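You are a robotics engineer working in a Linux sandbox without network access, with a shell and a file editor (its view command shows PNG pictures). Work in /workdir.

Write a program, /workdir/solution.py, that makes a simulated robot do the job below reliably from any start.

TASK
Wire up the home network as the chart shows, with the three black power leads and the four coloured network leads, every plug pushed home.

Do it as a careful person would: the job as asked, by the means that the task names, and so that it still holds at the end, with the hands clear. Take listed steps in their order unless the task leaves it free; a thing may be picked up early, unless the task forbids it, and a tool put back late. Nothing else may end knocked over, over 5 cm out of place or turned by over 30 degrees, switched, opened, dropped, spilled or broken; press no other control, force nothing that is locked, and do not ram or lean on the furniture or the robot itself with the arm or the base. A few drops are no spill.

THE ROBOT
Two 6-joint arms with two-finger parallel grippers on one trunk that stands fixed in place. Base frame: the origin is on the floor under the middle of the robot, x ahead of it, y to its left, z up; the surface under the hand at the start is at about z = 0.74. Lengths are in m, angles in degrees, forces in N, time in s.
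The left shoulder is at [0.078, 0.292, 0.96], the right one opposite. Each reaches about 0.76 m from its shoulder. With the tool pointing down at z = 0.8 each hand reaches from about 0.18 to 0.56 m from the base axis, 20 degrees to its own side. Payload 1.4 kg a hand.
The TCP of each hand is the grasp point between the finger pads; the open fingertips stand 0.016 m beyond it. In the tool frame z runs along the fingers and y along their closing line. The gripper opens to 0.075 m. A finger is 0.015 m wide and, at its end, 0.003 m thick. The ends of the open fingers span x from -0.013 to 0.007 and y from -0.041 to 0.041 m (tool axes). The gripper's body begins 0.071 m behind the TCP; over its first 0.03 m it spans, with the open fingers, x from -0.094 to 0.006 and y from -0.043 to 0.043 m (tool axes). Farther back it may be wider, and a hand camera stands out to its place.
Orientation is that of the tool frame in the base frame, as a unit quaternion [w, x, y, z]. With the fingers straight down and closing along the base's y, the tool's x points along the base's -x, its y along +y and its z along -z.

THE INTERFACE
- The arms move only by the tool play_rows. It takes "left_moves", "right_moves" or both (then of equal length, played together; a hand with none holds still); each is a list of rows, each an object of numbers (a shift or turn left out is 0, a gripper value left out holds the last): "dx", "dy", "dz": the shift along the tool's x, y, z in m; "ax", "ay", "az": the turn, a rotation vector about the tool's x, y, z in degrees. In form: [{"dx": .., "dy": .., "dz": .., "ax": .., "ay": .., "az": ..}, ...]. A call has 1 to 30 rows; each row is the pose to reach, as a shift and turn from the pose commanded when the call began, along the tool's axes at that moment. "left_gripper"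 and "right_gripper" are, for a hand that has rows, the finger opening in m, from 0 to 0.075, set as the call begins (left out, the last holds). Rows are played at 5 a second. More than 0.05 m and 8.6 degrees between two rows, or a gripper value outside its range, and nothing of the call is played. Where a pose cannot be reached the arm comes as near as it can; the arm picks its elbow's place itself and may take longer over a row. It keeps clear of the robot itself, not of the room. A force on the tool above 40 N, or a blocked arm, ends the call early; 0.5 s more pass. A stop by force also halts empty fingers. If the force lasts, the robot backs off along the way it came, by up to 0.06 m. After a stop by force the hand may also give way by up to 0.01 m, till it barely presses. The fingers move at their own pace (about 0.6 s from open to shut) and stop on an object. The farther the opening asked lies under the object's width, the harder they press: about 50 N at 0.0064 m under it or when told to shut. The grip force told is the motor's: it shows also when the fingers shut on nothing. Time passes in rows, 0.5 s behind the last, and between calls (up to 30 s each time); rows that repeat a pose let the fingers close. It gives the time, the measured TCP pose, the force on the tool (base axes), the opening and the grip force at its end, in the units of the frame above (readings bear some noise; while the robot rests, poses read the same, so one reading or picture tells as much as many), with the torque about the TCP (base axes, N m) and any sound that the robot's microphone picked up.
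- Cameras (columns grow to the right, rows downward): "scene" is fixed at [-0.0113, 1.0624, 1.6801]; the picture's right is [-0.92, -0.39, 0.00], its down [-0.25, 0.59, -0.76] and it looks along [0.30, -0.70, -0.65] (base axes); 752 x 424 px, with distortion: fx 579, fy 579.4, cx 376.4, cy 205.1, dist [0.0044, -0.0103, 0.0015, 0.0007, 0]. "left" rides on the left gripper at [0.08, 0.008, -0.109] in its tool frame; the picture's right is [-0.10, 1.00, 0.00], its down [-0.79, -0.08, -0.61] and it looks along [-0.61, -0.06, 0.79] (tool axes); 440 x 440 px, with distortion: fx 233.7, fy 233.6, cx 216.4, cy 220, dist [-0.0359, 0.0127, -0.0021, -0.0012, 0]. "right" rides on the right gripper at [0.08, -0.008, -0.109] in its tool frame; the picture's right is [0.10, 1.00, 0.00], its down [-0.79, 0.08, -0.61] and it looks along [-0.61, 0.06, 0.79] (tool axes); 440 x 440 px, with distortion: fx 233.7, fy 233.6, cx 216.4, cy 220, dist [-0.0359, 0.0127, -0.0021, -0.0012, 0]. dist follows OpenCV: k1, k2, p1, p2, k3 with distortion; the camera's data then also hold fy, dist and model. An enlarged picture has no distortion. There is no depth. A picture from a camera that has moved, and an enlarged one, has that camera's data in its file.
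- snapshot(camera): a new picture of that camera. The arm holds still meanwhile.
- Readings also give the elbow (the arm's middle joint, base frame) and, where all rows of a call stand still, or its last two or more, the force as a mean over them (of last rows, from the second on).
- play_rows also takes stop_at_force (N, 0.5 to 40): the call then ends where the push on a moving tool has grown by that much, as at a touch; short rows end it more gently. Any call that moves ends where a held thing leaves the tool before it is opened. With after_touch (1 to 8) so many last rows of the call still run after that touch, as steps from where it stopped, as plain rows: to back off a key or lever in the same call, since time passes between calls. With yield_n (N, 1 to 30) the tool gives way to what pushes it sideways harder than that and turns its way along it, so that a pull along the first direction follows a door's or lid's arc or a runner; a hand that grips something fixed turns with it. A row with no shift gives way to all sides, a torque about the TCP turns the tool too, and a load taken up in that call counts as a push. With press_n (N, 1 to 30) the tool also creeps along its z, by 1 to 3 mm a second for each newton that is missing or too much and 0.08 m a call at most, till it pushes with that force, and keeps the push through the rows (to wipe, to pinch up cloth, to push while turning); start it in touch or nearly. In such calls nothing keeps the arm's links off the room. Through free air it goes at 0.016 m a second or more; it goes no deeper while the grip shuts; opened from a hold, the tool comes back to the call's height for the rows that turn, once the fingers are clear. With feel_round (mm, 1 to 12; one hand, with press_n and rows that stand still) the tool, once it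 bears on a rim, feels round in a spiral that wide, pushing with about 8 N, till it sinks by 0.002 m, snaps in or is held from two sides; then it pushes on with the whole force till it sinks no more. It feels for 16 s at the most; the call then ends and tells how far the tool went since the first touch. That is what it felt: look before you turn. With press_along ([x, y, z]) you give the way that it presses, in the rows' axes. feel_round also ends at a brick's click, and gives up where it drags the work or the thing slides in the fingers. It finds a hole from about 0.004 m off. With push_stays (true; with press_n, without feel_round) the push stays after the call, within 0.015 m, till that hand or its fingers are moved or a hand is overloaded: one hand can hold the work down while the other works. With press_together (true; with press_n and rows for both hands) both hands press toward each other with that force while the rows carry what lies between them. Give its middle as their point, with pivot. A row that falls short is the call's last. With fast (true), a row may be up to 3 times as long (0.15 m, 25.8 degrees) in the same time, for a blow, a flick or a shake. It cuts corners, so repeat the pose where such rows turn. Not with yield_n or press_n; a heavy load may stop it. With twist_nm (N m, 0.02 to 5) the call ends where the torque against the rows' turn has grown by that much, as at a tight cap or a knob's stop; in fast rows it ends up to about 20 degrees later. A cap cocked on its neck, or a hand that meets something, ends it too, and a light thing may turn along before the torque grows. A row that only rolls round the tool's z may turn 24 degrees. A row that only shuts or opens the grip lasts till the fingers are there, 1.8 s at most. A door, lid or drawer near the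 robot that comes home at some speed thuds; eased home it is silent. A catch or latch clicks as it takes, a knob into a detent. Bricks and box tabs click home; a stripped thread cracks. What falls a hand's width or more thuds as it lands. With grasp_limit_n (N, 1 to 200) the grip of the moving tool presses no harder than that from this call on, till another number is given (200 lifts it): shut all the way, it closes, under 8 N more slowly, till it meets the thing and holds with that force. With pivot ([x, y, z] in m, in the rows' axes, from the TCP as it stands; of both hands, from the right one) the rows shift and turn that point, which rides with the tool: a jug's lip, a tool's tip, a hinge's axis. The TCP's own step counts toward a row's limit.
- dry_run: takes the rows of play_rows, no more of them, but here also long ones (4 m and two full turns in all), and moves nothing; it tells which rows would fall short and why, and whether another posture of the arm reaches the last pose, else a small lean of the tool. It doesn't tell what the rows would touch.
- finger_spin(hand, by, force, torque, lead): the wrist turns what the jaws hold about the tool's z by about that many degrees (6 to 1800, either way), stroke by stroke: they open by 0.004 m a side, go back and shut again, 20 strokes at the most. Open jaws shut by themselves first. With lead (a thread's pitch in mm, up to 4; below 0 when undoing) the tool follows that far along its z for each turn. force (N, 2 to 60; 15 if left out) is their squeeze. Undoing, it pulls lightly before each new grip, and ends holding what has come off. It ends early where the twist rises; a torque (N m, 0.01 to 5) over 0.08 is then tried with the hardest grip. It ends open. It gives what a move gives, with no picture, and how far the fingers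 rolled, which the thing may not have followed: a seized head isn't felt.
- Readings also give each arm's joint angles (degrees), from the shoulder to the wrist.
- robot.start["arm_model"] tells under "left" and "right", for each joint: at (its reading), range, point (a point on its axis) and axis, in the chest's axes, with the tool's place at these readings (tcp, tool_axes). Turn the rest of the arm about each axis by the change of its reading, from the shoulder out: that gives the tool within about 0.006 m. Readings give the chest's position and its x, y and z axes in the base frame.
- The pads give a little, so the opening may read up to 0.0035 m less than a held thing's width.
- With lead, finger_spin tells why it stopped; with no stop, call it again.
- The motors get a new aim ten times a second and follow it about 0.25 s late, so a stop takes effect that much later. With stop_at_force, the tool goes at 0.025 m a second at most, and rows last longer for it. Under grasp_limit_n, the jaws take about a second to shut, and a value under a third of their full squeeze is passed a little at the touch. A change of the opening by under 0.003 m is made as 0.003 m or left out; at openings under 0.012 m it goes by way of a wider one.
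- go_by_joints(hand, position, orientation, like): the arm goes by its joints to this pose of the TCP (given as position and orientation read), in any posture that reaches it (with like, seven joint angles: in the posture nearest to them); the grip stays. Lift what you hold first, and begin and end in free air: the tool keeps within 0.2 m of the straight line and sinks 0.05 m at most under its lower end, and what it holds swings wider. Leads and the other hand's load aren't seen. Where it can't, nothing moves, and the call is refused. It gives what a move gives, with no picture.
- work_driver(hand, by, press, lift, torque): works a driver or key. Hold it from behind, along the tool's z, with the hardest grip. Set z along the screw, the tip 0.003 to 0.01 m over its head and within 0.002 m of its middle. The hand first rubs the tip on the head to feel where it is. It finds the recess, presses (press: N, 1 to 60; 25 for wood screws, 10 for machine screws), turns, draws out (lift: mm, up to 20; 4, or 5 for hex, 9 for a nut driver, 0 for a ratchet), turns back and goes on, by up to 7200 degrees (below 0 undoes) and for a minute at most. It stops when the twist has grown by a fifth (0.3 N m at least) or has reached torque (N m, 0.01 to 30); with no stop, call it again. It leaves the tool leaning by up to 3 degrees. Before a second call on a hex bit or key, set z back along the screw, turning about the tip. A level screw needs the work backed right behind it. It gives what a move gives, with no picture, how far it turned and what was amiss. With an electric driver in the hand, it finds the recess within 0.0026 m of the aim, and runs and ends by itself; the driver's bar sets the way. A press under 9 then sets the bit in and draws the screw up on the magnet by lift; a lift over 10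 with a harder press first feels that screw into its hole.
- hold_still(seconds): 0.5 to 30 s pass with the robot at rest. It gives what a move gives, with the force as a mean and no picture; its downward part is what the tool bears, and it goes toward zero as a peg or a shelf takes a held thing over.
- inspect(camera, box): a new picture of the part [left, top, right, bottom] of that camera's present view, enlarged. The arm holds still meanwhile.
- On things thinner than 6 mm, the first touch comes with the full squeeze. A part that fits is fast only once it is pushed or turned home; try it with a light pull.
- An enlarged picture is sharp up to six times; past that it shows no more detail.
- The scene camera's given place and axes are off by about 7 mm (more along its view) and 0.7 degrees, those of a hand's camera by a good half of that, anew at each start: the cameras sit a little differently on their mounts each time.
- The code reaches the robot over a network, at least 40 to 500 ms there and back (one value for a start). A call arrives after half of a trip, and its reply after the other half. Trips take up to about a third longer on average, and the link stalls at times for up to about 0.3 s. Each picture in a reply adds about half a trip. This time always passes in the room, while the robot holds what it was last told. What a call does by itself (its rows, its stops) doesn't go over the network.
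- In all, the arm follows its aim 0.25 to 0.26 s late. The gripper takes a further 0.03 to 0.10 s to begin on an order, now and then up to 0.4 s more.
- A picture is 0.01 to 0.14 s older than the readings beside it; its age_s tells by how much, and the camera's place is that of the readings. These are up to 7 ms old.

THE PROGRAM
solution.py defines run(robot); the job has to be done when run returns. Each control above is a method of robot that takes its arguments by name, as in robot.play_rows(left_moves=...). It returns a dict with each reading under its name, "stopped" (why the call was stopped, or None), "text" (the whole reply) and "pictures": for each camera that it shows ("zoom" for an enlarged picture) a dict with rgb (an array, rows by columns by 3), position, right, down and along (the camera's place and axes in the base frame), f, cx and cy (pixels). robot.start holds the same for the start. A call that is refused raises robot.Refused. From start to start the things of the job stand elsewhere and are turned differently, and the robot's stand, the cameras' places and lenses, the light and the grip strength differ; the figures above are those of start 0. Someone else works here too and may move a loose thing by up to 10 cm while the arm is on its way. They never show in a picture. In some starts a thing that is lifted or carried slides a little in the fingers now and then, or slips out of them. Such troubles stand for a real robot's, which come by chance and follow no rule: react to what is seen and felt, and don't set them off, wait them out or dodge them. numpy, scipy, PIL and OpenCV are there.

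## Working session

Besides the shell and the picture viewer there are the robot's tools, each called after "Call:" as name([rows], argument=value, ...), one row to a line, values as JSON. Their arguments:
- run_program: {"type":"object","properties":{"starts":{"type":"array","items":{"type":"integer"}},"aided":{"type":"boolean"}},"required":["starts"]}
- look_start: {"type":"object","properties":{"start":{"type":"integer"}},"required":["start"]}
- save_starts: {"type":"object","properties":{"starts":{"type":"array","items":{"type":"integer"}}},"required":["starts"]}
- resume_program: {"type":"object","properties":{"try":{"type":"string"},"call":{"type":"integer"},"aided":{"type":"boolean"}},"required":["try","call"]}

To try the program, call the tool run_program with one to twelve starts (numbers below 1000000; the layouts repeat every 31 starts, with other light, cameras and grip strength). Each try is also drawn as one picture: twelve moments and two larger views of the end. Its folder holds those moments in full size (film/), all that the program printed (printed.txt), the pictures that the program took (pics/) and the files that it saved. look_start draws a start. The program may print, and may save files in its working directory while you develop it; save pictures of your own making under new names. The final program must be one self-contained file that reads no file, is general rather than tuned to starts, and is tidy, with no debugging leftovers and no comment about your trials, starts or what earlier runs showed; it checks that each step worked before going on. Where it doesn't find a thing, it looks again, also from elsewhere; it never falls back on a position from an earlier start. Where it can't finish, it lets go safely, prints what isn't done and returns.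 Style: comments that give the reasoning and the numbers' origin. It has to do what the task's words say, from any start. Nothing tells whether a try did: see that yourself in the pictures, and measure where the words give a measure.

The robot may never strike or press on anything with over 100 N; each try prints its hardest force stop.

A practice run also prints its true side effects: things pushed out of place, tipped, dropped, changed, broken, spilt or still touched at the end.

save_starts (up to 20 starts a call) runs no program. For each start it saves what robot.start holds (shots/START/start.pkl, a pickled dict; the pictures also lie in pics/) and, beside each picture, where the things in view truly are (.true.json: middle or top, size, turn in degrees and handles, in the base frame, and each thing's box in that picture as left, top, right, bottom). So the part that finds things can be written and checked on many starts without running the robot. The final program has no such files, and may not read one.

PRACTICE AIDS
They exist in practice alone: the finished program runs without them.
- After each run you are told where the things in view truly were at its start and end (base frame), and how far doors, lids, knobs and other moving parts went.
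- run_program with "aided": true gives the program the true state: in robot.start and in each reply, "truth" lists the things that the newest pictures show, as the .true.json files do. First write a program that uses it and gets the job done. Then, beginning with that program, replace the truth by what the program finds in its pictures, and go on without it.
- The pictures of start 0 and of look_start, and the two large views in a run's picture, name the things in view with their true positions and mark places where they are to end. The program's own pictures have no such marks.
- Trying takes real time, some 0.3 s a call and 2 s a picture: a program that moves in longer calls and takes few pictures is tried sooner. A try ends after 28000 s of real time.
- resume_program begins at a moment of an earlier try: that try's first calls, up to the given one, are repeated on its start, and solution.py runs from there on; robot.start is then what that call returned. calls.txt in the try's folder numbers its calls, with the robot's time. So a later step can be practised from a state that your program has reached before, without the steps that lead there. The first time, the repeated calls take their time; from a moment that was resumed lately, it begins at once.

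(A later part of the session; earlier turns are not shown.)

```bash
cd /workdir; sed -n 1200,1560p final.py
```

```text
        """1 if the cable bends to the right from the plug at that end, else -1. The plugs' places don't tell: they may lie crossed."""
        links = np.diff(self.course, axis=0)
        yaw = np.unwrap(np.arctan2(links[:, 1], links[:, 0]))
        return 1 if (yaw[-1] > yaw[0]) == (end == 0) else -1

    def middle(self):
        return (self.plugs[0][:3, 3] + self.plugs[1][:3, 3]) / 2

    def span(self):
        y = self.spots()[:, 1]
        return y.min(), y.max()


def arc(left, right):
    """The course that a cable is expected to take between two ports: a parabola of its length that sags by 0.3 of its depth."""
    t = np.linspace(0, 1, 105)[:, None]
    a, b = (apply(port_pose(name), BOOT_END) for name in (left, right))
    depth = 0.45 * np.sqrt(CABLE_LENGTH ** 2 - norm(a - b) ** 2)
    return a + (3 * t ** 2 - 2 * t ** 3) * (b - a) - 4 * t * (1 - t) * depth * np.array([1, 0, 0.3])


def depth_in(course, points):
    """How far the deepest of some points lies inside the loop that a cable between two ports forms with the rack; negative outside."""
    loop = np.vstack([(0.02, course[0, 1]), course[:, :2], (0.02, course[-1, 1])]).astype(np.float32)
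    return max(cv2.pointPolygonTest(loop, (float(x), float(y)), True) for x, y, _ in np.atleast_2d(points))


def free_yaw(x, beside):
    """The yaw that the springy cable gives a plug that lies at x and so far beside its seated partner (a linear fit, good to 0.15)."""
    return np.sign(beside) * max(0, -0.44 - 9 * x + 3.7 * abs(beside))


def in_mouth(plug):
    """Whether a plug that isn't home still hangs in a port: its nose is 13 mm long at the most."""
    return plug[0, 3] > -0.014 and abs(plug[2, 3] - PORT_Z) < 0.006


def lying(plug):
    """A plug as it was seen from above, with its covariance. One that is low and level lies on the table, higher if on an edge."""
    yaw, pitch, roll = plug_angles(plug)
    if plug[2, 3] < 9 * MM and abs(pitch) < 0.15:
        plug = plug_pose(np.r_[apply(plug, PLUG_MIDDLE)[:2], (6.5 + 3 * abs(np.sin(2 * roll))) * MM], yaw, 0, roll)
    return plug, doubt(5, 4, 6, 3, 3, 1.2 + 0.1 * abs(plug[2, 3] / MM - 6) + 3 * abs(pitch))


def graspable(plug, colour):
    """The frame in which to grasp a plug. The pads square a plug that is rolled by a few degrees, but jam on its corners beyond that.
    A power plug goes in at any roll, so it may be held by its corners; its shadow makes it seem to lie farther back than it does."""
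    yaw, pitch, roll = plug_angles(plug)
    if colour == "black":
        return plug_pose(apply(plug, PLUG_MIDDLE + [2 * MM, 0, 0]), yaw, pitch)
    return plug_pose(apply(plug, PLUG_MIDDLE), yaw, pitch, np.sign(roll) * np.clip(abs(roll) - 0.1, 0, 0.7))


def squared(held):
    """A plug's pose in the tool's frame, rolled till its sides face the pads."""
    across = unit(np.cross(np.cross(held[:3, 0], [0, 1, 0]), held[:3, 0]))
    return pose(np.c_[held[:3, 0], across, np.cross(held[:3, 0], across)], held[:3, 3])


def intrusion(tool, gap, spots):
    """How far, sideways, each spot lies inside the hand, the room between the fingers included."""
    (x, y, z), radius = apply(inverse(tool), spots[:, :3]).T, spots[:, 3]
    front, back, out = (np.interp(-z, -HAND_Z, values) for values in (HAND_FRONT, HAND_BACK, HAND_OUT))
    within = np.minimum(np.minimum(x - front, back - x), HAND_Z[0] - z) + np.minimum(radius, 3 * MM)
    return ramp(within, -MM, MM) * np.maximum(gap / 2 + PAD + out + radius - np.abs(y), 0)


def above_table(tool):
    """The tool, raised if need be till the fingertips just clear the table."""
    tips = apply(tool, [(x, y, FINGER_Z[0]) for x in (FINGER_FRONT[0], FINGER_BACK[0]) for y in (-0.01, 0.01)])
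    return shifted(tool, z=max(0, 0.3 * MM - tips[:, 2].min()) * (tips[:, 0].max() > TABLE_EDGE - 0.012))


def hold(lean, back):
    """The tool in the frame of a plug that it holds so far back from the body's front, with the fingertips 5 mm under its axis."""
    tips = FINGER_Z[0] * np.cos(np.radians(lean)) + FINGER_BACK[0] * abs(np.sin(np.radians(lean)))
    return tool_pose([-back, 0, tips - 5 * MM], 0, lean)


# At a lean of 35 degrees the fingers' slanted front edge stands upright, 6 mm short of the device when the plug is home,
# and the camera still clears the table.
HOLD = hold(35, 0.022)


def pinch(lean, reverse):
    """The tool in the frame of a bit of cable that it takes between the very fingertips, which end 5 mm under it."""
    return pose(turn([0, 0, np.pi * reverse])) @ shifted(hold(lean, 0), -FINGER_Z[0] * np.sin(np.radians(lean)))


class Grasp:
    """The hand comes down, that far open, at a slide's distance along the plug or cable, and slides to the tool's pose.
    All prices and costs are on one scale, on which a cable straight across both fingers costs about 2."""

    def __init__(self, frame, holding, gap, slide=0.0, price=0.0):
        self.holding, self.gap, self.slide, self.price = holding, gap, slide, price
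        self.tool = above_table(frame @ holding)
        self.entry = shifted(self.tool, *(slide * unit(frame[:2, 0])))

    def cost(self, hard, soft):
        """Hard spots must not be met. A cable under the fingers as they come down is trapped; one met while sliding is pushed away
        unless it lies lengthwise; the wide parts higher up only brush a cable aside."""
        if any(intrusion(tool, self.gap, hard).any() for tool in (self.entry, self.tool)):
            return np.inf
        down, there = intrusion(self.entry, self.gap, soft), intrusion(self.tool, self.gap, soft)
        lengthwise = 0.08 + (1 - (soft[:, 4:7] @ self.tool[:3, 1]) ** 2) ** 3
        weight = soft[:, 7] * (0.15 + 0.85 * ramp(apply(inverse(self.tool), soft[:, :3])[:, 2], -0.05, -0.015))
        return self.price + ((down + np.maximum(there - down, 0) * lengthwise) * weight).sum() / 0.05


def plug_grasps(plug):
    """The grasps with which a plug can be pushed home; best is the plain one, 7 mm wider than the plug to each side.
    A loose plug may also be taken askew, for the sake of reach: the pads turn it as they shut."""
    grasps = [Grasp(plug, holding, gap * MM, slide * MM, price + (28 - gap) * 0.02 + abs(slide) * 0.008)
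              for holding, price in ((HOLD, 0), (hold(27, 0.024), 0.25)) for gap in (28, 22) for slide in (0, -12, 12, -22, 22)]
    for skew in () if in_mouth(plug) else (-0.22, 0.22, -0.42, 0.42):
        askew = nudge(plug, np.r_[0, 0, skew, 0, 0, 0], apply(plug, PLUG_MIDDLE))
        grasps.append(Grasp(askew, HOLD, 0.032, price=0.1 + 1.4 * abs(skew)))
    return grasps


# ---------------------------------------------------------------------------------------------------------------------------------
# Looking

STATIONS = np.linspace(-0.44, 0.44, 12)  # where the views of the table are taken; each spot shows in four or five of them


class Scene:
    """What is known of the rack and the leads, and the moves that find it out."""

    def __init__(self, robot):
        self.belief = Belief()
        self.arms = [Arm(robot, side, self.belief) for side in SIDES]
        self.out = None  # the arm that is over the table
        self.views, self.sweeps, self.leads = {}, 0, []
        self.ghosts = []  # plugs that were traced, but weren't there at a closer look

    def filled(self):
        return [port for lead in self.leads for port in lead.ports if port]

    def in_base(self, position, lean=0.0):
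        return inverse(self.belief.rack()) @ tool_pose(position, 0, lean)

    def park(self, arm):
        """Takes a hand up and to its own side, clear of the table and of the other arm's work."""
        target = self.in_base([0.27, 0.43 * arm.sign, 0.98])
        try:
            arm.travel(target)
        except Trouble:
            arm.swing(target)

    def use(self, arm):
        """Only one arm at a time works over the table."""
        if self.out not in (None, arm):
            self.park(self.out)
        self.out = arm
        return arm

    def calibrate(self, arm):
        """Learns where the rack stands and how this arm and its camera err: from afar, from its own fingers over the bare table,
        then along the rack in postures that differ enough to tell the joints' offsets apart. Tells whether that worked."""
        for x, y, z, lean in ((0.33, 0.18, 0.91, 48), (0.33, 0.1, 0.93, 45), (0.33, 0.26, 0.97, 25)):
            self.use(arm).go(self.in_base([x, y * arm.sign, z], lean), grip=0.075)
            if arm.find_rack(rough=25):
                break
        else:
            return False
        arm.go(tool_pose([-0.17, 0.33 * arm.sign, 0.11]))
        fingers = views = 0
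        for gap in (0.075, 0.045, 0.02):
            arm.grip(gap)
            fingers += arm.see_fingers()
        stops = ((-0.13, 0.11, 0, 40), (-0.09, 0.08, -20, 35), (-0.10, 0.10, 20, 20), (-0.07, 0.07, 0, 35), (-0.10, 0.07, 0, 35))
        for y, (x, z, yaw, lean) in zip(np.linspace(0.25 * arm.sign, -self.belief.x[1], 5), stops):
            arm.go(tool_pose([x, y, z + 0.03 * (views == 0)], yaw * arm.sign, lean))
            views += arm.find_rack()
        return fingers >= 2 and views >= 4

    def begin(self):
        for _ in range(3):
            try:
                for arm in self.arms:
                    self.park(arm)
                self.out = None
                if all(self.calibrate(arm) for arm in self.arms):
                    return
            except Trouble as trouble:
                print("Beginning anew:", trouble)
            self.belief.reset()
        raise Trouble("the rack wasn't found")

    def forget(self, low, high):
        """Things between these two places along the rack may have moved."""
        self.views = {k: view for k, view in self.views.items() if not low - 0.03 < STATIONS[k] < high + 0.03}
        for view in self.views.values():
            view.forget(low, high)

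    def forget_all(self):
        """Anything may have moved; the next survey looks from other places, too."""
        self.views, self.sweeps = {}, self.sweeps + 1

    def place_camera(self, targets):
        """Takes a hand to the first of these poses that one reaches on its own side of the table, and sights the rack from there."""
        for target in targets:
            for arm in sorted(self.arms, key=lambda arm: arm is not self.out):
                if arm.sign * (target[1, 3] + self.belief.x[1]) > -0.07 and arm.reaches(target):
                    self.use(arm).travel(target, grip=0.075)
                    arm.see_rack([arm.snapshot()], self.filled())
                    return arm
        return None

    def survey(self):
        """Takes the missing views of the table, from two places in turn, so that cables in all directions are seen in stereo."""
        missing = [k for k in range(len(STATIONS)) if k not in self.views]
        while missing:
            k = min(missing, key=lambda k: abs(STATIONS[k] - self.out.tool()[1, 3]) + 0.3 * (missing[0] < k < missing[-1]))
            missing.remove(k)
            places = [(-0.22, 0.21, 5), (-0.22, 0.2, 10)] * ((k + self.sweeps) % 2) + [(-0.12, 0.17, 22)]
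            arm = self.place_camera([tool_pose([x, STATIONS[k], z], 0, lean) for x, z, lean in places])
            if arm:
                self.views[k] = View(arm.wide, arm.camera())

    def misses(self, plug):
        return sum(same_body(plug, ghost) for ghost in self.ghosts)

    def find(self):
        """Traces all leads anew in the views; the plugs that are home are known. Tells whether all were found beyond doubt:
        a lead in plain view scores about 1.5."""
        views, leads, sure = list(self.views.values()), [], True
        seated = [port_pose(name) for name in self.filled()]
        for colour in COLOURS:
            known = [lead for lead in self.leads if lead.colour == colour]
            finished, unfinished = ([lead for lead in known if all(lead.ports) == done] for done in (True, False))
            for lead in finished:
                course = join(views, colour, *(follow(views, colour, plug) for plug in lead.plugs))[1]
                leads.append(Lead(colour, lead.plugs, lead.ports, lead.course if course is None else course))
            count = sum(link[0] == colour for link in LINKS) - len(finished)
            if count:
                ports = [port for lead in unfinished for port in lead.ports if port]
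                plugs = [(1.0, port_pose(port)) for port in ports]
                plugs += [(0.8, plug) for lead in unfinished for plug, port in zip(lead.plugs, lead.ports)
                          if not port and in_mouth(plug)]
                plugs += [(score - 0.3 * max(self.misses(plug) - 1, 0), plug)
                          for score, plug in find_plugs(views, colour, 12 if colour == "black" else 6)
                          if not any(same_body(plug, other) for other in seated)]
                found, margin = find_leads(views, colour, count, plugs, len(ports))
                ports += [None] * len(plugs)
                traced = [Lead(colour, (plugs[a][1], plugs[b][1]), (ports[a], ports[b]), course) for _, a, b, course in found]
                leads += traced or unfinished
                sure &= margin > 0.1 and min(lead[0] for lead in found) > 0.6
        self.leads = leads
        return sure

    def covers(self, upper, lower):
        """Whether one lead lies on another: where they cross, it is higher or its colour shows better."""
        a, b, views = upper.spots()[:, :3], lower.spots()[:, :3], list(self.views.values())
        i, j = np.nonzero(norm(a[:, None, :2] - b[:, :2]) < 2.5 * MM)
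        if len(i) == 0:
            return False
        return (evidence(views, upper.colour, a[i]) - evidence(views, lower.colour, b[j]) + (a[i, 2] - b[j, 2]) / 0.02).mean() > 0

    def sight(self, arm, colour, plug, spread, reach, rolls):
        """A lying plug's pose and covariance from an enlarged picture; also that picture and the share of the outline found in it.
        A black plug in a shadow shows little of its outline, so less is asked where a second survey has found it again."""
        picture = arm.zoom(apply(plug, PLUG_MIDDLE), 0.04)
        fitted, spread, share = fit_lying_plug(picture, arm.rack_in_camera() @ plug, colour, spread, reach, rolls)
        if share < (0.15 if self.misses(plug) else 0.35):
            self.ghosts.append(plug)
            raise Trouble(f"a {colour} plug isn't where it was seen")
        return arm.camera() @ fitted, spread, picture, share

    def look_down(self, lead, end):
        """Learns how a loose plug is turned, from steeply above. Tells whether it can go in as it lies: a network plug is keyed
        and must show its latch."""
        plug, spread = lying(unrolled(lead.plugs[end]))
        x, y, _ = apply(plug, PLUG_MIDDLE)
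        places = ((0.02, 10), (0, 10), (0.02, 20), (-0.02, 15), (0.04, 30), (0.01, 0))
        arm = self.place_camera([tool_pose([x + ahead, y, 0.1], 0, lean) for ahead, lean in places])
        if arm is None:
            return True
        keyed = lead.colour != "black"
        rolls = [0, -23, 23, 45] + [-45, 90] * keyed
        plug, _, picture, share = self.sight(arm, lead.colour, plug, spread + doubt(0, 7, 0, 1, 1, 0), 9 * MM, rolls)
        level = arm.rack_in_camera() @ unrolled(plug)
        roll = find_latch(picture, level, lead.colour) if keyed else None
        if roll is not None:
            fitted, _, share = fit_plug(picture, rolled(level, roll), lead.colour, spread, 2 * MM)
            lead.plugs[end] = arm.camera() @ fitted
        elif share > 0.6:
            lead.plugs[end] = unrolled(plug)
        return not keyed or roll is not None and share > 0.6

    def check_ports(self, popped):
        """Looks whether the plugs are still home. One counts as loose if its port's outline shows better than its own, or if it
        plainly stands 3 mm out; if one was heard to pop out, the farthest out counts as loose in any case."""
        looks = []
        for name in sorted(self.filled(), key=lambda name: PORTS[name] * -self.out.sign):
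            lead, port = next(lead for lead in self.leads if name in lead.ports), port_pose(name)
            arm = self.place_camera([tool_pose([-0.05, PORTS[name], 0.14], 0, lean) for lean in (25, 35)])
            if arm is None:
                continue
            picture, T = arm.zoom(apply(port, PLUG_MIDDLE), 0.04), arm.rack_in_camera()
            fits = [fit_plug(picture, T @ rolled(port, roll), lead.colour, doubt(3, 1, 1, 4, 0.7, 0.5), 6 * MM)
                    for roll in ((0, np.pi / 4) if lead.colour == "black" else (0,))]
            fitted, _, share = max(fits, key=lambda fit: fit[2])
            empty = align([picture], port_edges(name), T, firmness(0.001, 1.8 * MM), apply(T, port[:3, 3]), [5, 3])[2]
            plug = shifted(port, -0.05) if empty > share + 0.2 else arm.camera() @ fitted
            looks.append((plug[0, 3], share, lead, lead.ports.index(name), plug))
        for rank, (x, share, lead, end, plug) in enumerate(sorted(looks, key=lambda look: look[0])):
            if x < -0.03 or x < -3 * MM and share > 0.6 or popped and rank == 0:
                lead.plugs[end], lead.ports[end] = plug, None
                self.forget_all()


# ---------------------------------------------------------------------------------------------------------------------------------
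# Choosing what to do next

class Move:
    """One thing to do with a lead: an arm takes a grasp, and then either carries the cable along a path (which lays a plug at
    place) or puts the plug at that end into a port. Without an arm it can't be done."""

    def __init__(self, lead, cost=np.inf, arm=None, grasp=None, path=None, place=None, end=None, port=None):
        self.lead, self.cost, self.arm, self.grasp = lead, cost, arm, grasp
        self.path, self.place, self.end, self.port = path, place, end, port


class Planner(Scene):
    """Weighs the moves that offer, and remembers what has been tried so that it doesn't go round in circles."""

    def __init__(self, robot):
        super().__init__(robot)
        self.upright = {"black"}  # colours that need no turning over
        self.failures = []  # where a grasp ended in trouble
        self.laid = []  # where plugs were laid since one last went home
        self.cleared = Counter()  # how often each link's lead was moved out of the way
        self.refusals = Counter()  # how often an arm has failed at a port
        self.setbacks = 0  # steps since the last progress

    def obstacles(self, lead, end, first, last):
        """All leads' spots but a stretch of one lead, counted from one of its ends."""
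        others = [other.spots() for other in self.leads if other is not lead]
        return np.vstack([np.delete(lead.spots(end), slice(max(first, 0), last), 0)] + others)

    def penalty(self, grasp):
        """What has failed before at the same place is tried again only if nothing else offers."""
        return 0.5 * sum(norm(grasp.tool[:2, 3] - place[:2]) < 0.012 for place in self.failures)

    def carriers(self, grasp, port, arms=None):
        """The arms that can both take a plug so and push it into the port, the nearer one first.
        The plug may come to sit otherwise in the fingers, so the port has to be reached with 0.02 to spare.
        An arm that has failed at a port comes second there, and isn't asked at all if the port is on the other arm's side."""
        port_y, plug_y = PORTS[port] + self.belief.x[1], grasp.tool[1, 3] + self.belief.x[1]
        arms = arms or sorted((arm for arm in self.arms if arm.sign * port_y > 0 or not self.refusals[arm.side, port]),
                              key=lambda arm: 0.2 * self.refusals[arm.side, port] - arm.sign * (port_y + plug_y))
        poses = grasp.tool, shifted(grasp.entry, z=0.09), shifted(port_pose(port), 0.02) @ grasp.holding
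        return (arm for arm in arms if arm.reaches(*poses))

    def best_grasp(self, lead, end, port, arms=None):
        """The least obstructed grasp of a plug by an arm that can also take it to the port."""
        plug = graspable(lead.plugs[end], lead.colour)
        hard, soft = near(rack_spots(self.filled()), plug[:3, 3], 0.2), near(self.obstacles(lead, end, 0, 37), plug[:3, 3], 0.12)
```

```bash
cd /workdir; sed -n 1560,1830p final.py
```

```text
        hard, soft = near(rack_spots(self.filled()), plug[:3, 3], 0.2), near(self.obstacles(lead, end, 0, 37), plug[:3, 3], 0.12)
        for cost, grasp in sorted(((grasp.cost(hard, soft), grasp) for grasp in plug_grasps(plug)), key=lambda option: option[0]):
            arm = next(self.carriers(grasp, port, arms), None) if cost < np.inf else None
            if arm:
                return Move(lead, cost + self.penalty(grasp), arm, grasp, end=end, port=port)
        return Move(lead)

    def crowding(self, plug, hard, soft):
        """How hard it would be to grasp a plug laid there; it may come to lie some way off, so it wants room all round."""
        grasp, around = Grasp(plug, HOLD, 0.028), near(soft, plug[:3, 3], 0.1)
        room = norm(plug_spots(plug)[:, None, :2] - around[:, :2]).min(0) - around[:, 3]
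        return grasp.cost(near(hard, plug[:3, 3], 0.15), around) + 0.06 * ramp(room, 0.024, 0.008).sum() + self.penalty(grasp)

    def free_places(self, lead, end, port, beside=0):
        """Where a plug could be laid, to be taken to the port from there: the best first, as (cost, plug). Good places have room,
        face the rack, lie near, and haven't been tried. beside (1 or -1) asks for places close to that side of the other plug."""
        hard, soft = rack_spots(self.filled()), self.obstacles(lead, end, 0, -45 if any(lead.ports) else None)
        anchor, middle, places = apply(lead.plugs[1 - end], BOOT_END), apply(lead.plugs[end], PLUG_MIDDLE), []
        along = np.clip(middle[1], -0.35, 0.35) + np.arange(-0.16, 0.17, 0.02)
        for x, y in product(np.arange(-0.17, -0.04, 0.02), anchor[1] + beside * np.arange(0.03, 0.12, 0.02) if beside else along):
            for yaw in [0.8 * free_yaw(x + 0.012, y - anchor[1])] if any(lead.ports) else (-0.45, 0, 0.45):
                plug = plug_pose(np.array([x, y, 6 * MM]), yaw)
                if norm(apply(plug, BOOT_END) - anchor) < 0.25:
                    cost = self.crowding(plug, hard, soft) + 20 * max(0, 0.04 - abs(y - anchor[1])) + 0.2 * yaw ** 2
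                    cost += 1.5 * abs(y - PORTS[port]) + 1.5 * norm(plug[:2, 3] - middle[:2])
                    cost += 0.4 * sum(norm(plug[:2, 3] - place[:2, 3]) < 0.03 for place in self.laid)
                    places.append((cost, plug, yaw))
        # Once the fingers let go, the cable may turn the plug on by half as much again.
        usable = ((cost, plug) for cost, plug, yaw in sorted(places, key=lambda place: place[0])
                  if cost < np.inf and any(self.carriers(Grasp(plug @ pose(turn([0, 0, 0.5 * yaw])), HOLD, 0.028), port)))
        return list(islice(usable, 40))

    def pinches(self, lead, end, indices, ideal):
        """The ways to take the cable at these of its spots, the best first, as (cost, index, frame, grasp, arm).
        Good ones lie near the ideal spot, where the cable is level, and not past the table's edge, where its height is in doubt."""
        hard, spots, found = rack_spots(self.filled()), lead.spots(end), []
        for index in indices:
            along = unit(spots[index - 3, :3] - spots[index + 3, :3])
            frame = pose(turn([0, 0, np.arctan2(along[1], along[0])]), spots[index, :3] - [0, 0, 3 * MM])
            around = near(self.obstacles(lead, end, index - 18, index + 18), frame[:3, 3], 0.12)
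            for lean, reverse in product((0, 14), (False, True)):
                price = 0.012 * abs(index - ideal) + 0.01 * lean + 2 * along[2] ** 2 + 0.5 * (frame[0, 3] < TABLE_EDGE)
                grasp = Grasp(frame, pinch(lean, reverse), 0.018, price=price)
                found.append((grasp.cost(near(hard, frame[:3, 3], 0.2), around) + self.penalty(grasp), index, frame, grasp))
        for cost, index, frame, grasp in sorted(found, key=lambda option: option[0]):
            for arm in self.arms:
                if cost < np.inf and arm.reaches(shifted(grasp.tool, z=0.09), grasp.tool):
                    yield cost, index, frame, grasp, arm

    def best_shift(self, lead, end, places):
        """The best way to take a plug by its cable to one of these places (cost, plug)."""
        hard, soft = rack_spots(self.filled()), self.obstacles(lead, end, 0, -45)
        anchor, best = apply(lead.plugs[1 - end], BOOT_END), Move(lead)
        roofs = [other.course for other in self.leads if all(other.ports) and self.covers(other, lead)]
        for pinch_cost, index, frame, grasp, arm in self.pinches(lead, end, range(18, 66, 3), 18):
            for place_cost, plug in places:
                # Lifted, the stretch before the pinch straightens; the stretch behind it must still reach round to the other plug.
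                spot = plug @ pose(position=[0.009 - 0.003 * index, 0, 0])
                source, goal = frame[:3, 3], spot[:3, 3]
                if pinch_cost + place_cost >= best.cost or goal[0] < TABLE_EDGE + 0.03:
                    continue
                if any(lead.ports) and norm(goal - anchor) + 0.06 > CABLE_LENGTH - 0.003 * (index - 15):
                    continue
                # A finished lead that hangs over this one can't be crossed: it would be drawn taut round the fingers.
                if any(depth_in(roof, goal) * np.sign(depth_in(roof, source)) < -0.005 for roof in roofs):
                    continue
                down = Grasp(spot, grasp.holding, 0.014)
                cost = pinch_cost + place_cost + 0.3 * down.cost(near(hard, goal, 0.2), near(soft, goal, 0.12))
                # The plug is lifted no higher than it must be, which spares its partner from being rolled.
                on_way = near(soft, (source + goal) / 2, norm(source - goal) / 2 + 0.02)
                height = np.clip(on_way[:, 2].max(initial=source[2]) + 0.02, 0.025, 0.07)
                back = shifted(grasp.tool, *(-0.015 * frame[:2, 0]), 0.012)
                path = [back, shifted(back, z=max(0, height - source[2] - 0.012))] + [shifted(down.tool, z=z) for z in (height, 0.02, 0)]
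                if cost < best.cost and arm.reaches(*path):
                    best = Move(lead, cost, arm, grasp, path, plug)
        return best

    def best_flip(self, lead):
        """The best way to turn a loose lead over. Hung from its middle, a lead takes its own flat U, 0.175 long with the plugs 0.054
        apart; turned round and drawn back onto the table, it lies the other way up."""
        hard, soft = rack_spots(self.filled()), self.obstacles(lead, 0, 0, None)
        middle, places, best = lead.middle(), [], Move(lead)
        for x, y, yaw in product((-0.065, -0.08, -0.11), np.clip(middle[1] + np.arange(-0.2, 0.21, 0.02), -0.38, 0.38), (-0.4, 0, 0.4)):
            place = pose(turn([0, 0, yaw]), [x, y, 6 * MM])
            crowding = sum(min(2, self.crowding(place @ pose(position=[0, side, 0]), hard, soft)) for side in (-0.027, 0.027))
            overhang = max(0, TABLE_EDGE + 0.187 - x)
            places.append((0.5 * crowding + 1.5 * abs(y - middle[1]) + 0.5 * abs(yaw) + 15 * overhang, place))
        for pinch_cost, _, frame, grasp, arm in self.pinches(lead, 0, range(58, 77, 3), 67):
            towards = unit((middle - frame[:3, 3]) * [1, 1, 0])
            rise = [shifted(grasp.tool, z=0.02), shifted(grasp.tool, *(0.025 * towards[:2]), 0.1 - frame[2, 3])]
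            for place_cost, place in sorted(places, key=lambda place: place[0])[:30]:
                if pinch_cost + place_cost >= best.cost:
                    break
                apex = place @ pose(turn([0, 0, -np.pi / 2 * np.sign(np.cross(towards, frame[:3, 0])[2])]), [-0.175, 0, 0])
                down = above_table(apex @ grasp.holding)
                lay = [shifted(down, *(ahead * place[:2, 0]), z) for ahead, z in ((0.07, 0.12), (0.02, 0.05), (0, 0.005))]
                first, last = rise[1][:2, 3] + 0.04 * towards[:2], down[:2, 3] + 0.14 * place[:2, 0]
                angle = plug_angles(inverse(frame) @ apex)[0]
                # At 0.21 the lead hangs free. So high up, the wrist reaches only with the tool leaning ahead.
                for whole, lean in product((angle, angle - 2 * np.pi * np.sign(angle)), (0.15, 0.35, 0.55)):
                    hang = [pose(turn([0, -lean, 0]) @ turn([0, 0, share * whole]) @ grasp.tool[:3, :3],
                                 np.r_[first + share * (last - first), 0.21]) for share in (0, 0.33, 0.67, 1)]
                    if arm.reaches(*rise, *hang, *lay):
                        best = Move(lead, pinch_cost + place_cost, arm, grasp, rise + hang + lay)
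                        break
        return best

    def best_drag(self, lead):
        """The best way to draw a whole loose lead up to 0.06 before the rack, where its middle can be reached."""
        hard, soft = rack_spots(self.filled()), self.obstacles(lead, 0, 0, None)
        ahead = -0.06 - max(plug[0, 3] for plug in lead.plugs)
        shifts = sorted((sum(min(2, self.crowding(shifted(plug, ahead, y), hard, soft)) for plug in lead.plugs) + 5 * abs(y), y)
                        for y in np.arange(-0.12, 0.13, 0.03) if np.hypot(ahead, y) > 0.05)
        for pinch_cost, _, _, grasp, arm in self.pinches(lead, 0, range(19, 117, 6), 67):
            for cost, y in shifts:
                path = [shifted(grasp.tool, z=0.008), shifted(grasp.tool, ahead, y, 0.008), shifted(grasp.tool, ahead, y, 0.003)]
                if arm.reaches(*path):
                    return Move(lead, pinch_cost + cost, arm, grasp, path)
        return Move(lead)

    def queue(self):
        """The links that haven't been begun, each with its lead; the black ones are shared out as they lie, from right to left."""
        loose, queue = sorted((lead for lead in self.leads if not any(lead.ports)), key=lambda lead: lead.middle()[1]), []
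        for link in LINKS:
            lead = next((lead for lead in loose if lead.colour == link[0]), None)
            if lead and not set(link) & set(self.filled()):
                loose.remove(lead)
                queue.append((link, lead))
        return queue

    @staticmethod
    def clearings(queue):
        """The shifts (link, lead, end, place) that take loose plugs from where the leads before them will hang, the outermost first.
        A lead that is lifted from under a finished one is threaded through it, and drags at its plugs."""
        shifts, room = [], -np.inf
        for k, (link, lead) in enumerate(queue):
            earlier = [other[1:] for other, _ in queue[:k]]
            sign = 1 if all(PORTS[link[1]] > PORTS[ports[0]] for ports in earlier) else -1
            inner, outer = (0, 1) if sign * (lead.plugs[0] - lead.plugs[1])[1] @ np.r_[PLUG_MIDDLE, 1] <= 0 else (1, 0)
            spine = np.vstack([plug_spots(plug)[::7, :3] for plug in lead.plugs])
            # Places count outwards here. The fingers want 0.038 beside a plug, and a lead's plugs rest 0.054 apart.
            roofs = [ports for ports in earlier if depth_in(arc(*ports), spine) > -0.018]
            least, room = max([room] + [0.038 + sign * PORTS[port] for ports in roofs for port in ports]), -np.inf
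            for end, y, slack in ((inner, least, 0.012), (outer, least + 0.054, 0.018)):
                middle, yaw = apply(lead.plugs[end], PLUG_MIDDLE), plug_angles(lead.plugs[end])[0]
                if sign * middle[1] > y - slack:
                    break
                place = np.array([np.clip(middle[0], -0.13, -0.075), sign * y, 6 * MM])
                shifts.insert(0, (link, lead, end, plug_pose(place, np.clip(yaw + 0.2 * sign, -0.3, 0.3))))
                if end == outer and sign > 0:
                    room = y + 0.038
        return shifts

    def first_end(self, link, lead):
        """The plug to begin with and its port; each plug takes the port on its own side, so that the cable isn't twisted.
        The second plug stays and swings round if the first goes 0.045 to 0.074 from it, or somewhat farther; if the first comes
        closer, it is pushed up against the rack or looped. It should then have room, and not lie under a finished lead."""
        hard, options = rack_spots(self.filled()), []
        for end in (0, 1):
            side, other = lead.side(end), apply(lead.plugs[1 - end], PLUG_MIDDLE)
            port = link[1] if side > 0 else link[2]
            away = side * (PORTS[port] - other[1])
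            swing = (max(away - 0.074, 0) / 0.16) ** 2 + (max(0.045 - away, 0) / 0.03) ** 2
            beside = -side * np.clip(away, 0.06, 0.2)
            second = plug_pose(np.array([other[0], PORTS[port] + beside, 6 * MM]), free_yaw(other[0], beside))
            room = min(2, self.crowding(second, hard, self.obstacles(lead, end, 0, None)))
            room += sum(depth_in(done.course, second[:3, 3]) > 0 for done in self.leads if all(done.ports))
            options.append((min(swing, 4) + min(self.best_grasp(lead, end, port).cost, 2.5) + 0.5 * room, end, port))
        return min(options)[1:]

    def plan_plug(self, lead, end, port):
        """Grasps a plug for its port if it lies well, else lays it better first; with each such shift a worse grasp will do."""
        move, beside, patience = self.best_grasp(lead, end, port), 0, 0.4 * len(self.laid)
        if move.cost < 2 + patience and not in_mouth(lead.plugs[end]):
            upright = self.look_down(lead, end)
            move = self.best_grasp(lead, end, port)
            if not upright:
                # The cable's twist rolls a plug upright only on one side of its partner; the two sides are tried in turn.
                move.cost += 2
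                beside = any(lead.ports) * np.sign(PORTS[port] - lead.plugs[1 - end][1, 3]) * (-1) ** len(self.laid)
        if move.cost > 0.6 + patience and not in_mouth(lead.plugs[end]):
            shift = self.best_shift(lead, end, self.free_places(lead, end, port, beside))
            if shift.cost < move.cost + 0.5:
                self.laid.append(shift.place)
                return shift
        if move.arm is None:
            raise Trouble(f"the {lead.colour} plug for {port} lies out of reach")
        return move

    def plan(self):
        """The next move. A lead that is half in comes first, unless it keeps failing. Then leads that lie upside down are turned,
        while there is room; then the loose ones are moved from where arcs will hang; then the next link is begun."""
        loose = sorted((lead for lead in self.leads if not any(lead.ports)), key=lambda lead: lead.plugs[0][1, 3] * -self.out.sign)
        for lead in self.leads:
            if lead.ports.count(None) == 1 and not (loose and self.setbacks > 8):
                end = lead.ports.index(None)
                link = next(link for link in LINKS if lead.ports[1 - end] in link)
                return self.plan_plug(lead, end, next(port for port in link[1:] if port not in lead.ports))
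        inverted = [lead for lead in loose if lead.colour not in self.upright and not any(self.look_down(lead, end) for end in (0, 1))]
        ready, covering = [lead for lead in loose if lead not in inverted], []
        self.upright.update(lead.colour for lead in ready)
        for lead in inverted:
            # A lead that lies on top would be thrown over, so it is plugged in first.
            on_top = [other for other in ready if self.covers(other, lead)]
            covering += on_top
            for way in () if on_top else (self.best_flip, self.best_drag):
                move = way(lead)
                if move.arm:
                    return move
        queue = self.queue()
        if not queue:
            raise Trouble("a lead wasn't found")
        for link, lead, end, place in [] if covering else self.clearings(queue):
            move = self.best_shift(lead, end, [(0, place)])
            if move.cost < 2 and self.cleared[link] < 4:
                self.cleared[link] += 1
                self.setbacks = 0
                return move
        link, lead = min(queue, key=lambda item: item[1] not in (covering or ready))
        return self.plan_plug(lead, *self.first_end(link, lead))


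# ---------------------------------------------------------------------------------------------------------------------------------
# Doing it

STEPS, SETBACKS = 80, 12  # the job takes 14 steps and some for laying leads aside; it is given up after so many, or so many in vain
# A push in stages, as the plug's aim beyond home (mm) and the force. The aim runs ahead because the readings do under load.
# A network plug snaps home at about 16 N, a power plug at about 20 N.
PUSH = [(1, 12), (3, 16), (5, 20), (6, 24), (7, 28), (8, 32)]


class Job(Planner):
    """Carries the moves out, and checks each."""

    def take(self, arm, grasp):
        """Comes down on a grasp and shuts the fingers. The last 3 mm go straight down: leaning fingertips that slide on the table jam."""
        entry, over = shifted(grasp.entry, z=3 * MM), shifted(grasp.tool, z=3 * MM)
        arm.go(shifted(entry, z=0.027), grip=grasp.gap)
        arm.go(shifted(entry, z=0.011), gently=True)
        arm.settle(shifted(entry, z=0.011), (3, 1.5, 3), 3)
        arm.go(entry, over, step=0.008, gently=True)
        arm.settle(over, (1.5, 1.2, 3), 3)
        arm.settle(grasp.tool, (3, 2.5, 0.7), 5)
        arm.shut()

    def let_go(self, arm):
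        """Opens the fingers a little and takes them up; near the rack also back, to clear the plug's neighbours."""
        arm.grip(max(arm.gap, 0.024))
        here = arm.tool()
        back = 0.03 * (here[0, 3] > -0.06)
        arm.go(shifted(here, -back / 6, 0, 0.03), shifted(here, -back, 0, max(0.06, TRAVEL_Z - here[2, 3])))

    def carry_cable(self, move):
        arm, grasp = self.use(move.arm), move.grasp
        arm.travel(shifted(grasp.tool, z=0.05), grip=grasp.gap)
        arm.see_rack([arm.snapshot()], self.filled())
        self.take(arm, grasp)
        if not 0.5 * MM < arm.gap < 5.5 * MM:  # the cables are 3.7 and 4.6 mm thick
            raise Trouble("the fingers didn't shut on the cable")
        arm.set_down(move.path)

    def pick(self, move):
        """Sights a plug twice on the way down, since it may have been moved, takes it and lifts it clear of the rack.
        Notes its pose in the tool's frame as the arm's held, and gives the covariance of that."""
        arm, grasp, lead, end = self.use(move.arm), move.grasp, move.lead, move.end
        black, (plug, spread) = lead.colour == "black", lying(lead.plugs[end])
        arm.travel(shifted(grasp.tool, z=0.09), grip=0.04)
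        for height in (0.09, 0.035):
            if height < 0.09:
                arm.go(shifted(grasp.tool, z=height), grip=grasp.gap)
            arm.see_rack([arm.snapshot()], self.filled())
```

```bash
cd /workdir; sed -n 1830,2060p final.py; grep -n '#DEV' src/*.py
```

```text
            arm.see_rack([arm.snapshot()], self.filled())
            spread = spread + doubt(2, 0.5, 0.5, 0.6, 0.6, 0.4)
            plug, spread, _, _ = self.sight(arm, lead.colour, plug, spread, height / 12, [0, -23, 23, 45] if black else [0])
            lead.plugs[end] = plug
            grasp = self.best_grasp(lead, end, move.port, [arm]).grasp
            if grasp is None:
                raise Trouble("no grasp fits the plug as it lies")
        self.take(arm, grasp)
        if arm.gap < 6 * MM:
            self.ghosts.append(plug)
        # The bodies are 12 and 14 mm wide, and the pads sink in by 1.2 mm. A power plug on an edge may be held across its corners.
        by_corners = black and abs(np.sin(2 * plug_angles(plug)[2])) > 0.4 and 12 * MM < arm.gap < 15.8 * MM
        if not by_corners and abs(arm.gap - (10.8 if black else 12.8) * MM) > 1.2 * MM:
            raise Trouble("the fingers didn't shut on the plug's sides")
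        # The pads centre the plug and turn it square to them.
        held = inverse(arm.tool()) @ plug
        axis = unit(held[:3, 0] * [1, 0, 1])
        held = squared(pose(np.c_[axis, axis, axis], apply(held, PLUG_MIDDLE) * [1, 0, 1] - PLUG_MIDDLE[0] * axis))
        arm.held = rolled(held, np.pi / 4 * by_corners)
        if in_mouth(plug):
            arm.go(shifted(arm.tool(), -0.025), step=0.005)
            arm.sounds.clear()
        lead.plugs[end] = shifted(plug, -0.025)
        # Up to 0.08, and towards 0.06 before the rack: away from the devices, or a little away from the robot's trunk.
        x, _, z = (arm.tool() @ held)[:3, 3]
        ahead = min(-0.06 - x, 0.01)
        arm.go(shifted(arm.tool(), max(ahead, -0.01), 0, 0.03), shifted(arm.tool(), ahead, 0, 0.08 - z))
        return doubt(1 + 9 * by_corners, 4, 1, 2.5, 0.5, 1)

    def measure(self, arm, colour, spread, y):
        """Finds anew how the plug sits in the fingers, and gives the new covariance.
        Nose down it stands out against the table; the rack is as dark as a black plug."""
        for x, z, pitch in ((-0.13, 0.075, -0.55), (-0.1, 0.08, -0.5), (-0.16, 0.09, -0.35), (-0.06, 0.055, 0)):
            target = plug_pose(np.array([x, y, z]), 0, pitch) @ inverse(squared(arm.held))
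            if arm.reaches(target):
                arm.go(target)
                picture = arm.zoom(apply(arm.tool() @ arm.held, PLUG_MIDDLE), 0.04)
                fitted, narrowed, share = fit_held_plug(picture, inverse(arm.mount()) @ arm.held, colour, spread)
                if share > 0.65:
                    arm.held = arm.mount() @ fitted
                    return narrowed
        raise Trouble(f"the {colour} plug doesn't sit in the fingers as it should")

    @staticmethod
    def port_pictures(arm, colour, port):
        """A wide and an enlarged picture of the rack round a port, without the held plug, whose outline would pass for the port's."""
        pictures = [arm.snapshot(), arm.zoom(port[:3, 3], 0.075)]
        for picture in pictures:
            picture.hide([apply(inverse(arm.mount()) @ arm.held, part) for part in plug_parts(colour)], 1.5 * MM)
        return pictures

    def tip_miss(self, arm, colour, port):
        """How far the plug's tip stands to the left of and above the port's middle. This goes by pictures of the rack alone:
        under load the arm bends in ways that its readings don't show."""
        pictures, T = self.port_pictures(arm, colour, port), arm.rack_in_camera()
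        edges, about = rack_edges(self.filled()) + device_ends(arm.camera()[:3, 3]), apply(T, port[:3, 3])
        guesses = [fit_rack(pictures[0], edges, T)[0], T, T @ pose(position=[0.004, 0, 0])]
        fits = [align(pictures, edges, T, firmness(0.02, 0.003), about, (4, 3, 2.5, 2, 1.5), guess) for guess in guesses]
        fitted, _, share, _ = max(fits, key=lambda fit: fit[1])
        tool = inverse(arm.mount() @ fitted) if share > 0.5 else arm.tool()
        return (apply(tool @ arm.held, [nose_length(colour), 0, 0]) - port[:3, 3])[1:]

    def push(self, arm, colour, aim, port, again=False):
        """Pushes the plug in with a growing force, and tells whether it was heard to snap home; else it is drawn out again.
        If it stood on the port's rim, also gives its tip's miss. again means that the plug is nearly in already."""
        held, nose = squared(arm.held), nose_length(colour) / MM

        def at(x):
            return shifted(aim, x * MM) @ inverse(held)

        arm.sounds = [sound for sound in arm.sounds if "snap" not in sound]
        command, miss = arm.reading_for(arm.tool()), None
        for x, force in PUSH if again else [(5 - nose, 0), (-0.4 * nose, 4), (-1, 8)] + PUSH:
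            pushing = arm.loaded(at(x), held[:3, 3], force)
            arm.play([inverse(command) @ pushing] * 3)
            command, depth = pushing, (arm.tool() @ held)[0, 3]
            if arm.heard("snap") or norm(arm.force) > 28:
                break
            # A plug that lags behind stands on the rim, or is only slow to slide in; it isn't pushed hard before that is clear.
            if force == 8 and depth < -3.5 * MM:
                miss = self.tip_miss(arm, colour, port)
            if force >= 16 and depth < -1.5 * MM or miss is not None and norm(miss) > 2.5 * MM:
                break
        home = arm.heard("snap")
        deep = not home and not again and depth > 4 * MM
        # The push is eased off bit by bit, or the wrist would spring back and pull the plug out.
        ease = ((2, 0.6), (2, 0.3), (2, 0), (2, 0)) if home or deep else ((-2, 0.6), (-6, 0.3), (-12, 0), (-20, 0))
        arm.play([inverse(command) @ arm.loaded(at(x), held[:3, 3], share * force) for x, share in ease])
        if not deep:
            return home, miss
        # The plug went in but not home, so the fingers have met the device. The port holds it while they take it farther back.
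        arm.grip(arm.gap + 8 * MM)
        arm.go(at(-7))
        arm.settle(at(-7), (1.5, 1.5, 1.5), 3)
        arm.shut()
        if arm.gap < 6 * MM:
            raise Trouble(f"the {colour} plug fell out of the port")
        arm.held = inverse(arm.tool()) @ shifted(aim, -2 * MM) @ inverse(held) @ arm.held
        return self.push(arm, colour, aim, port, again=True)

    def insert(self, arm, colour, spread, name, y):
        """Brings the held plug before the port and pushes, six times at the most. A miss that is seen is taken off the next aim;
        after one that isn't, and every other time, the plug is measured anew in the fingers, at y."""
        port, nose, offset, miss = port_pose(name), nose_length(colour), np.zeros(2), None
        for attempt in range(6):
            aim, afresh = shifted(port, 0, *offset), miss is None or attempt % 2 == 0
            if afresh:
                if attempt:
                    arm.go(*(shifted(aim, x) @ inverse(squared(arm.held)) for x in (-0.03, -0.055)))
                spread = self.measure(arm, colour, spread, y)
            # A plug that has slid or tipped is taken anew if the fingers wouldn't clear the device (intrusion keeps 3 mm from it),
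            # or if the tool would have to lean by more than 48 degrees, where the wrist pushes unevenly.
            home = aim @ inverse(squared(arm.held))
            if intrusion(shifted(home, -2 * MM), arm.gap, rack_spots([])).any() or home[0, 2] > np.sin(np.radians(48)):
                raise Trouble(f"the {colour} plug has slid in the fingers")
            if not arm.reaches(shifted(home, 0.008)):
                break
            if afresh:
                # From 0.036 away the port itself still shows between the fingers.
                arm.go(shifted(home, -0.065, 0, 0.03), shifted(home, -0.05, 0, 0.005), shifted(home, -0.036))
                arm.see_rack(self.port_pictures(arm, colour, port), self.filled())
            arm.go(shifted(home, -nose - 0.007))
            arm.see_rack(self.port_pictures(arm, colour, port), self.filled())
            arm.settle(shifted(home, -nose - 0.003), (1.2, 0.6, 0.6), 8)
            snapped, miss = self.push(arm, colour, aim, port)
            if snapped:
                return
            if miss is not None:
                offset = np.clip(offset - 0.8 * miss, -3 * MM, 3 * MM)
        self.refusals[arm.side, name] += 1
        raise Trouble(f"the {colour} plug won't go into {name}")

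    def put_down(self, move):
        """Lays a held plug where it can be taken again; it is let go with its lowest corner 3 mm over the table."""
        arm, corners = move.arm, np.vstack(plug_parts(move.lead.colour))
        back = shifted(arm.tool(), min(0, -0.07 - arm.tool()[0, 3]))
        for _, plug in self.free_places(move.lead, move.end, move.port):
            down = shifted(plug @ HOLD, z=3 * MM - min(0, apply(plug @ HOLD @ arm.held, corners)[:, 2].min()))
            path = [back, shifted(back, z=max(0, 0.08 - back[2, 3])), shifted(down, z=0.06), shifted(down, z=0.025), down]
            if arm.reaches(*path):
                arm.set_down(path)
                return

    def plug_in(self, move):
        lead, end, port = move.lead, move.end, move.port
        spread = self.pick(move)
        try:
            # The plug is measured where its cable is slack: within 0.15 of a partner that is home.
            anchor = lead.plugs[1 - end][1, 3] if any(lead.ports) else PORTS[port]
            self.insert(move.arm, lead.colour, spread, port, np.clip(PORTS[port], anchor - 0.15, anchor + 0.15))
        except Trouble:
            if move.arm.gap > 6 * MM:
                self.put_down(move)
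            raise
        lead.plugs[end], lead.ports[end] = port_pose(port), port
        self.ghosts, self.laid, self.setbacks = [], [], 0

    def disturb(self, lead, y):
        """A lead is about to be taken towards y; the loose ones that it may drag along have to be looked at again, too."""
        low, high = lead.span()
        low, high = min(low, y - 0.06), max(high, y + 0.06)
        others = [other.span() for other in self.leads if not all(other.ports)]
        spans = [(low, high)] + [(a, b) for a, b in others if a < high and b > low]
        self.forget(min(a for a, _ in spans) - 0.02, max(b for _, b in spans) + 0.02)

    def step(self):
        """Looks, from other places too if in doubt, and then makes one move."""
        self.survey()
        if not self.find():
            self.forget_all()
            self.survey()
            self.find()
        move = self.plan()
        self.disturb(move.lead, move.path[-1][1, 3] if move.path else PORTS[move.port])
        try:
            if move.path:
                self.carry_cable(move)
            else:
                self.plug_in(move)
        except Trouble:
            self.failures.append(move.grasp.tool[:3, 3])
            raise
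        finally:
            self.let_go(move.arm)

    def undone(self):
        return [link for link in LINKS if not set(link[1:]) <= set(self.filled())]

    def work(self):
        """Goes on till all plugs are seen to be home, or till nothing has come of many steps."""
        troubled = False
        for _ in range(STEPS):
            try:
                if troubled:
                    self.forget_all()
                    self.park(self.out)
                troubled, popped = False, any(arm.heard("pop") for arm in self.arms)
                if popped or not self.undone():
                    self.check_ports(popped)
                    for arm in self.arms:
                        arm.sounds.clear()
                if not self.undone() or self.setbacks > SETBACKS:
                    return
                self.setbacks += 1
                self.step()
            except Trouble as trouble:
                print("Looking afresh:", str(trouble).split(";")[0])
                troubled = True

    def finish(self):
        """Takes the working hand clear, and says how the job stands."""
        try:
            if self.out:
                self.park(self.out)
        except Trouble as trouble:
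            print("The hand didn't get to its resting place:", trouble)
        for colour, left, right in self.undone():
            print(f"Not done: the {colour} lead from {left} to {right}.")
        if not self.undone():
            print("All seven leads are plugged in as the chart shows.")


def run(robot):
    job = Job(robot)
    try:
        job.begin()
        job.work()
    except Trouble as trouble:
        print("Giving up:", trouble)
    job.finish()
src/2.py:340:        self.picture = lighten(picture, camera)  #DEV
src/2.py:388:        self.gone = getattr(self, "gone", []) + [(low, high)]  #DEV
src/3.py:190:            self.note("SWING")  #DEV
src/3.py:218:        self.note("calibrated", fingers, views, np.round(self.belief.x[:4], 3))  #DEV
src/3.py:289:                if not found or ports and margin < 0.3 or min(f[0] for f in found) < 1.0: self.note("find", colour, [round(f[0], 2) for f in found], round(margin, 2))  #DEV
src/3.py:295:        self.show("survey")  #DEV
src/3.py:310:        self.show("lying", picture, inverse(arm.camera()) @ plug, colour, spread, reach, arm.camera())  #DEV
src/3.py:312:        self.show("plug", arm, picture, colour, fitted, share)  #DEV
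src/3.py:335:            self.note("  latch", round(np.degrees(roll)), round(np.degrees(plug_angles(lead.plugs[end])[2])), round(share, 2))  #DEV
src/3.py:355:            self.show("plug", arm, picture, lead.colour, fitted, share)  #DEV
src/3.py:356:            self.note("port", name, np.round((inverse(T @ port) @ fitted)[:3, 3] / MM, 1), round(share, 2), "empty", round(empty, 2))  #DEV
src/3.py:360:                self.note("LOOSE", lead.ports[end])  #DEV
src/3.py:591:        self.note("PLAN", lead.colour, port, move.arm and move.arm.side, round(move.cost, 2), lead.plugs[end], "other", lead.plugs[1 - end])  #DEV
src/3.py:594:            self.note("shift", round(shift.cost, 2), *([shift.arm.side, np.round(shift.grasp.tool[:3, 3] / MM), round(shift.grasp.price, 2), np.round(shift.path[-1][:3, 3] / MM)] if shift.arm else []))  #DEV
src/3.py:618:            self.note("FLIP", lead.colour, [other.colour for other in on_top])  #DEV
src/3.py:622:                    self.note("FLIP", way.__name__, round(move.cost, 2), move.arm.side, np.round(move.grasp.tool[:3, 3] / MM), np.round(move.path[-1][:3, 3] / MM))  #DEV
src/3.py:629:            self.note("CLEAR", link[0], link[1], round(move.cost, 2), lead.plugs[end], place, *([move.arm.side, round(move.grasp.price, 2)] if move.arm else []))  #DEV
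src/3.py:660:        self.note("shut", arm.gap, np.round(arm.miss(grasp.tool)[3:] / MM, 1), arm.force)  #DEV
src/3.py:677:        self.note("laid", arm.gap)  #DEV
src/3.py:695:        self.note("grasp", 0, grasp.gap, grasp.slide, grasp.price)  #DEV
src/3.py:726:                self.show("held", picture, inverse(arm.mount()) @ arm.held, colour, spread, arm.mount())  #DEV
src/3.py:728:                self.show("plug", arm, picture, colour, fitted, share)  #DEV
src/3.py:750:        self.note("  seen share", round(share, 2))  #DEV
src/3.py:764:        trail = []  #DEV
src/3.py:769:            trail.append(np.round(((arm.tool() @ held)[:3, 3] - port[:3, 3]) / MM, 1).tolist())  #DEV
src/3.py:775:                self.note("  tip", np.round(miss / MM, 1))  #DEV
src/3.py:779:        self.note("push", "HOME" if home else "failed", force, trail[0], trail[2:3], trail[-1], arm.force)  #DEV
src/3.py:787:        self.note("REGRIP")  #DEV
src/3.py:895:                    if popped: self.note("POP")  #DEV
src/3.py:902:                self.survey(); self.show("checkpoint")  #DEV
src/3.py:905:                self.note("TROUBLE", str(trouble)[:90])  #DEV
```

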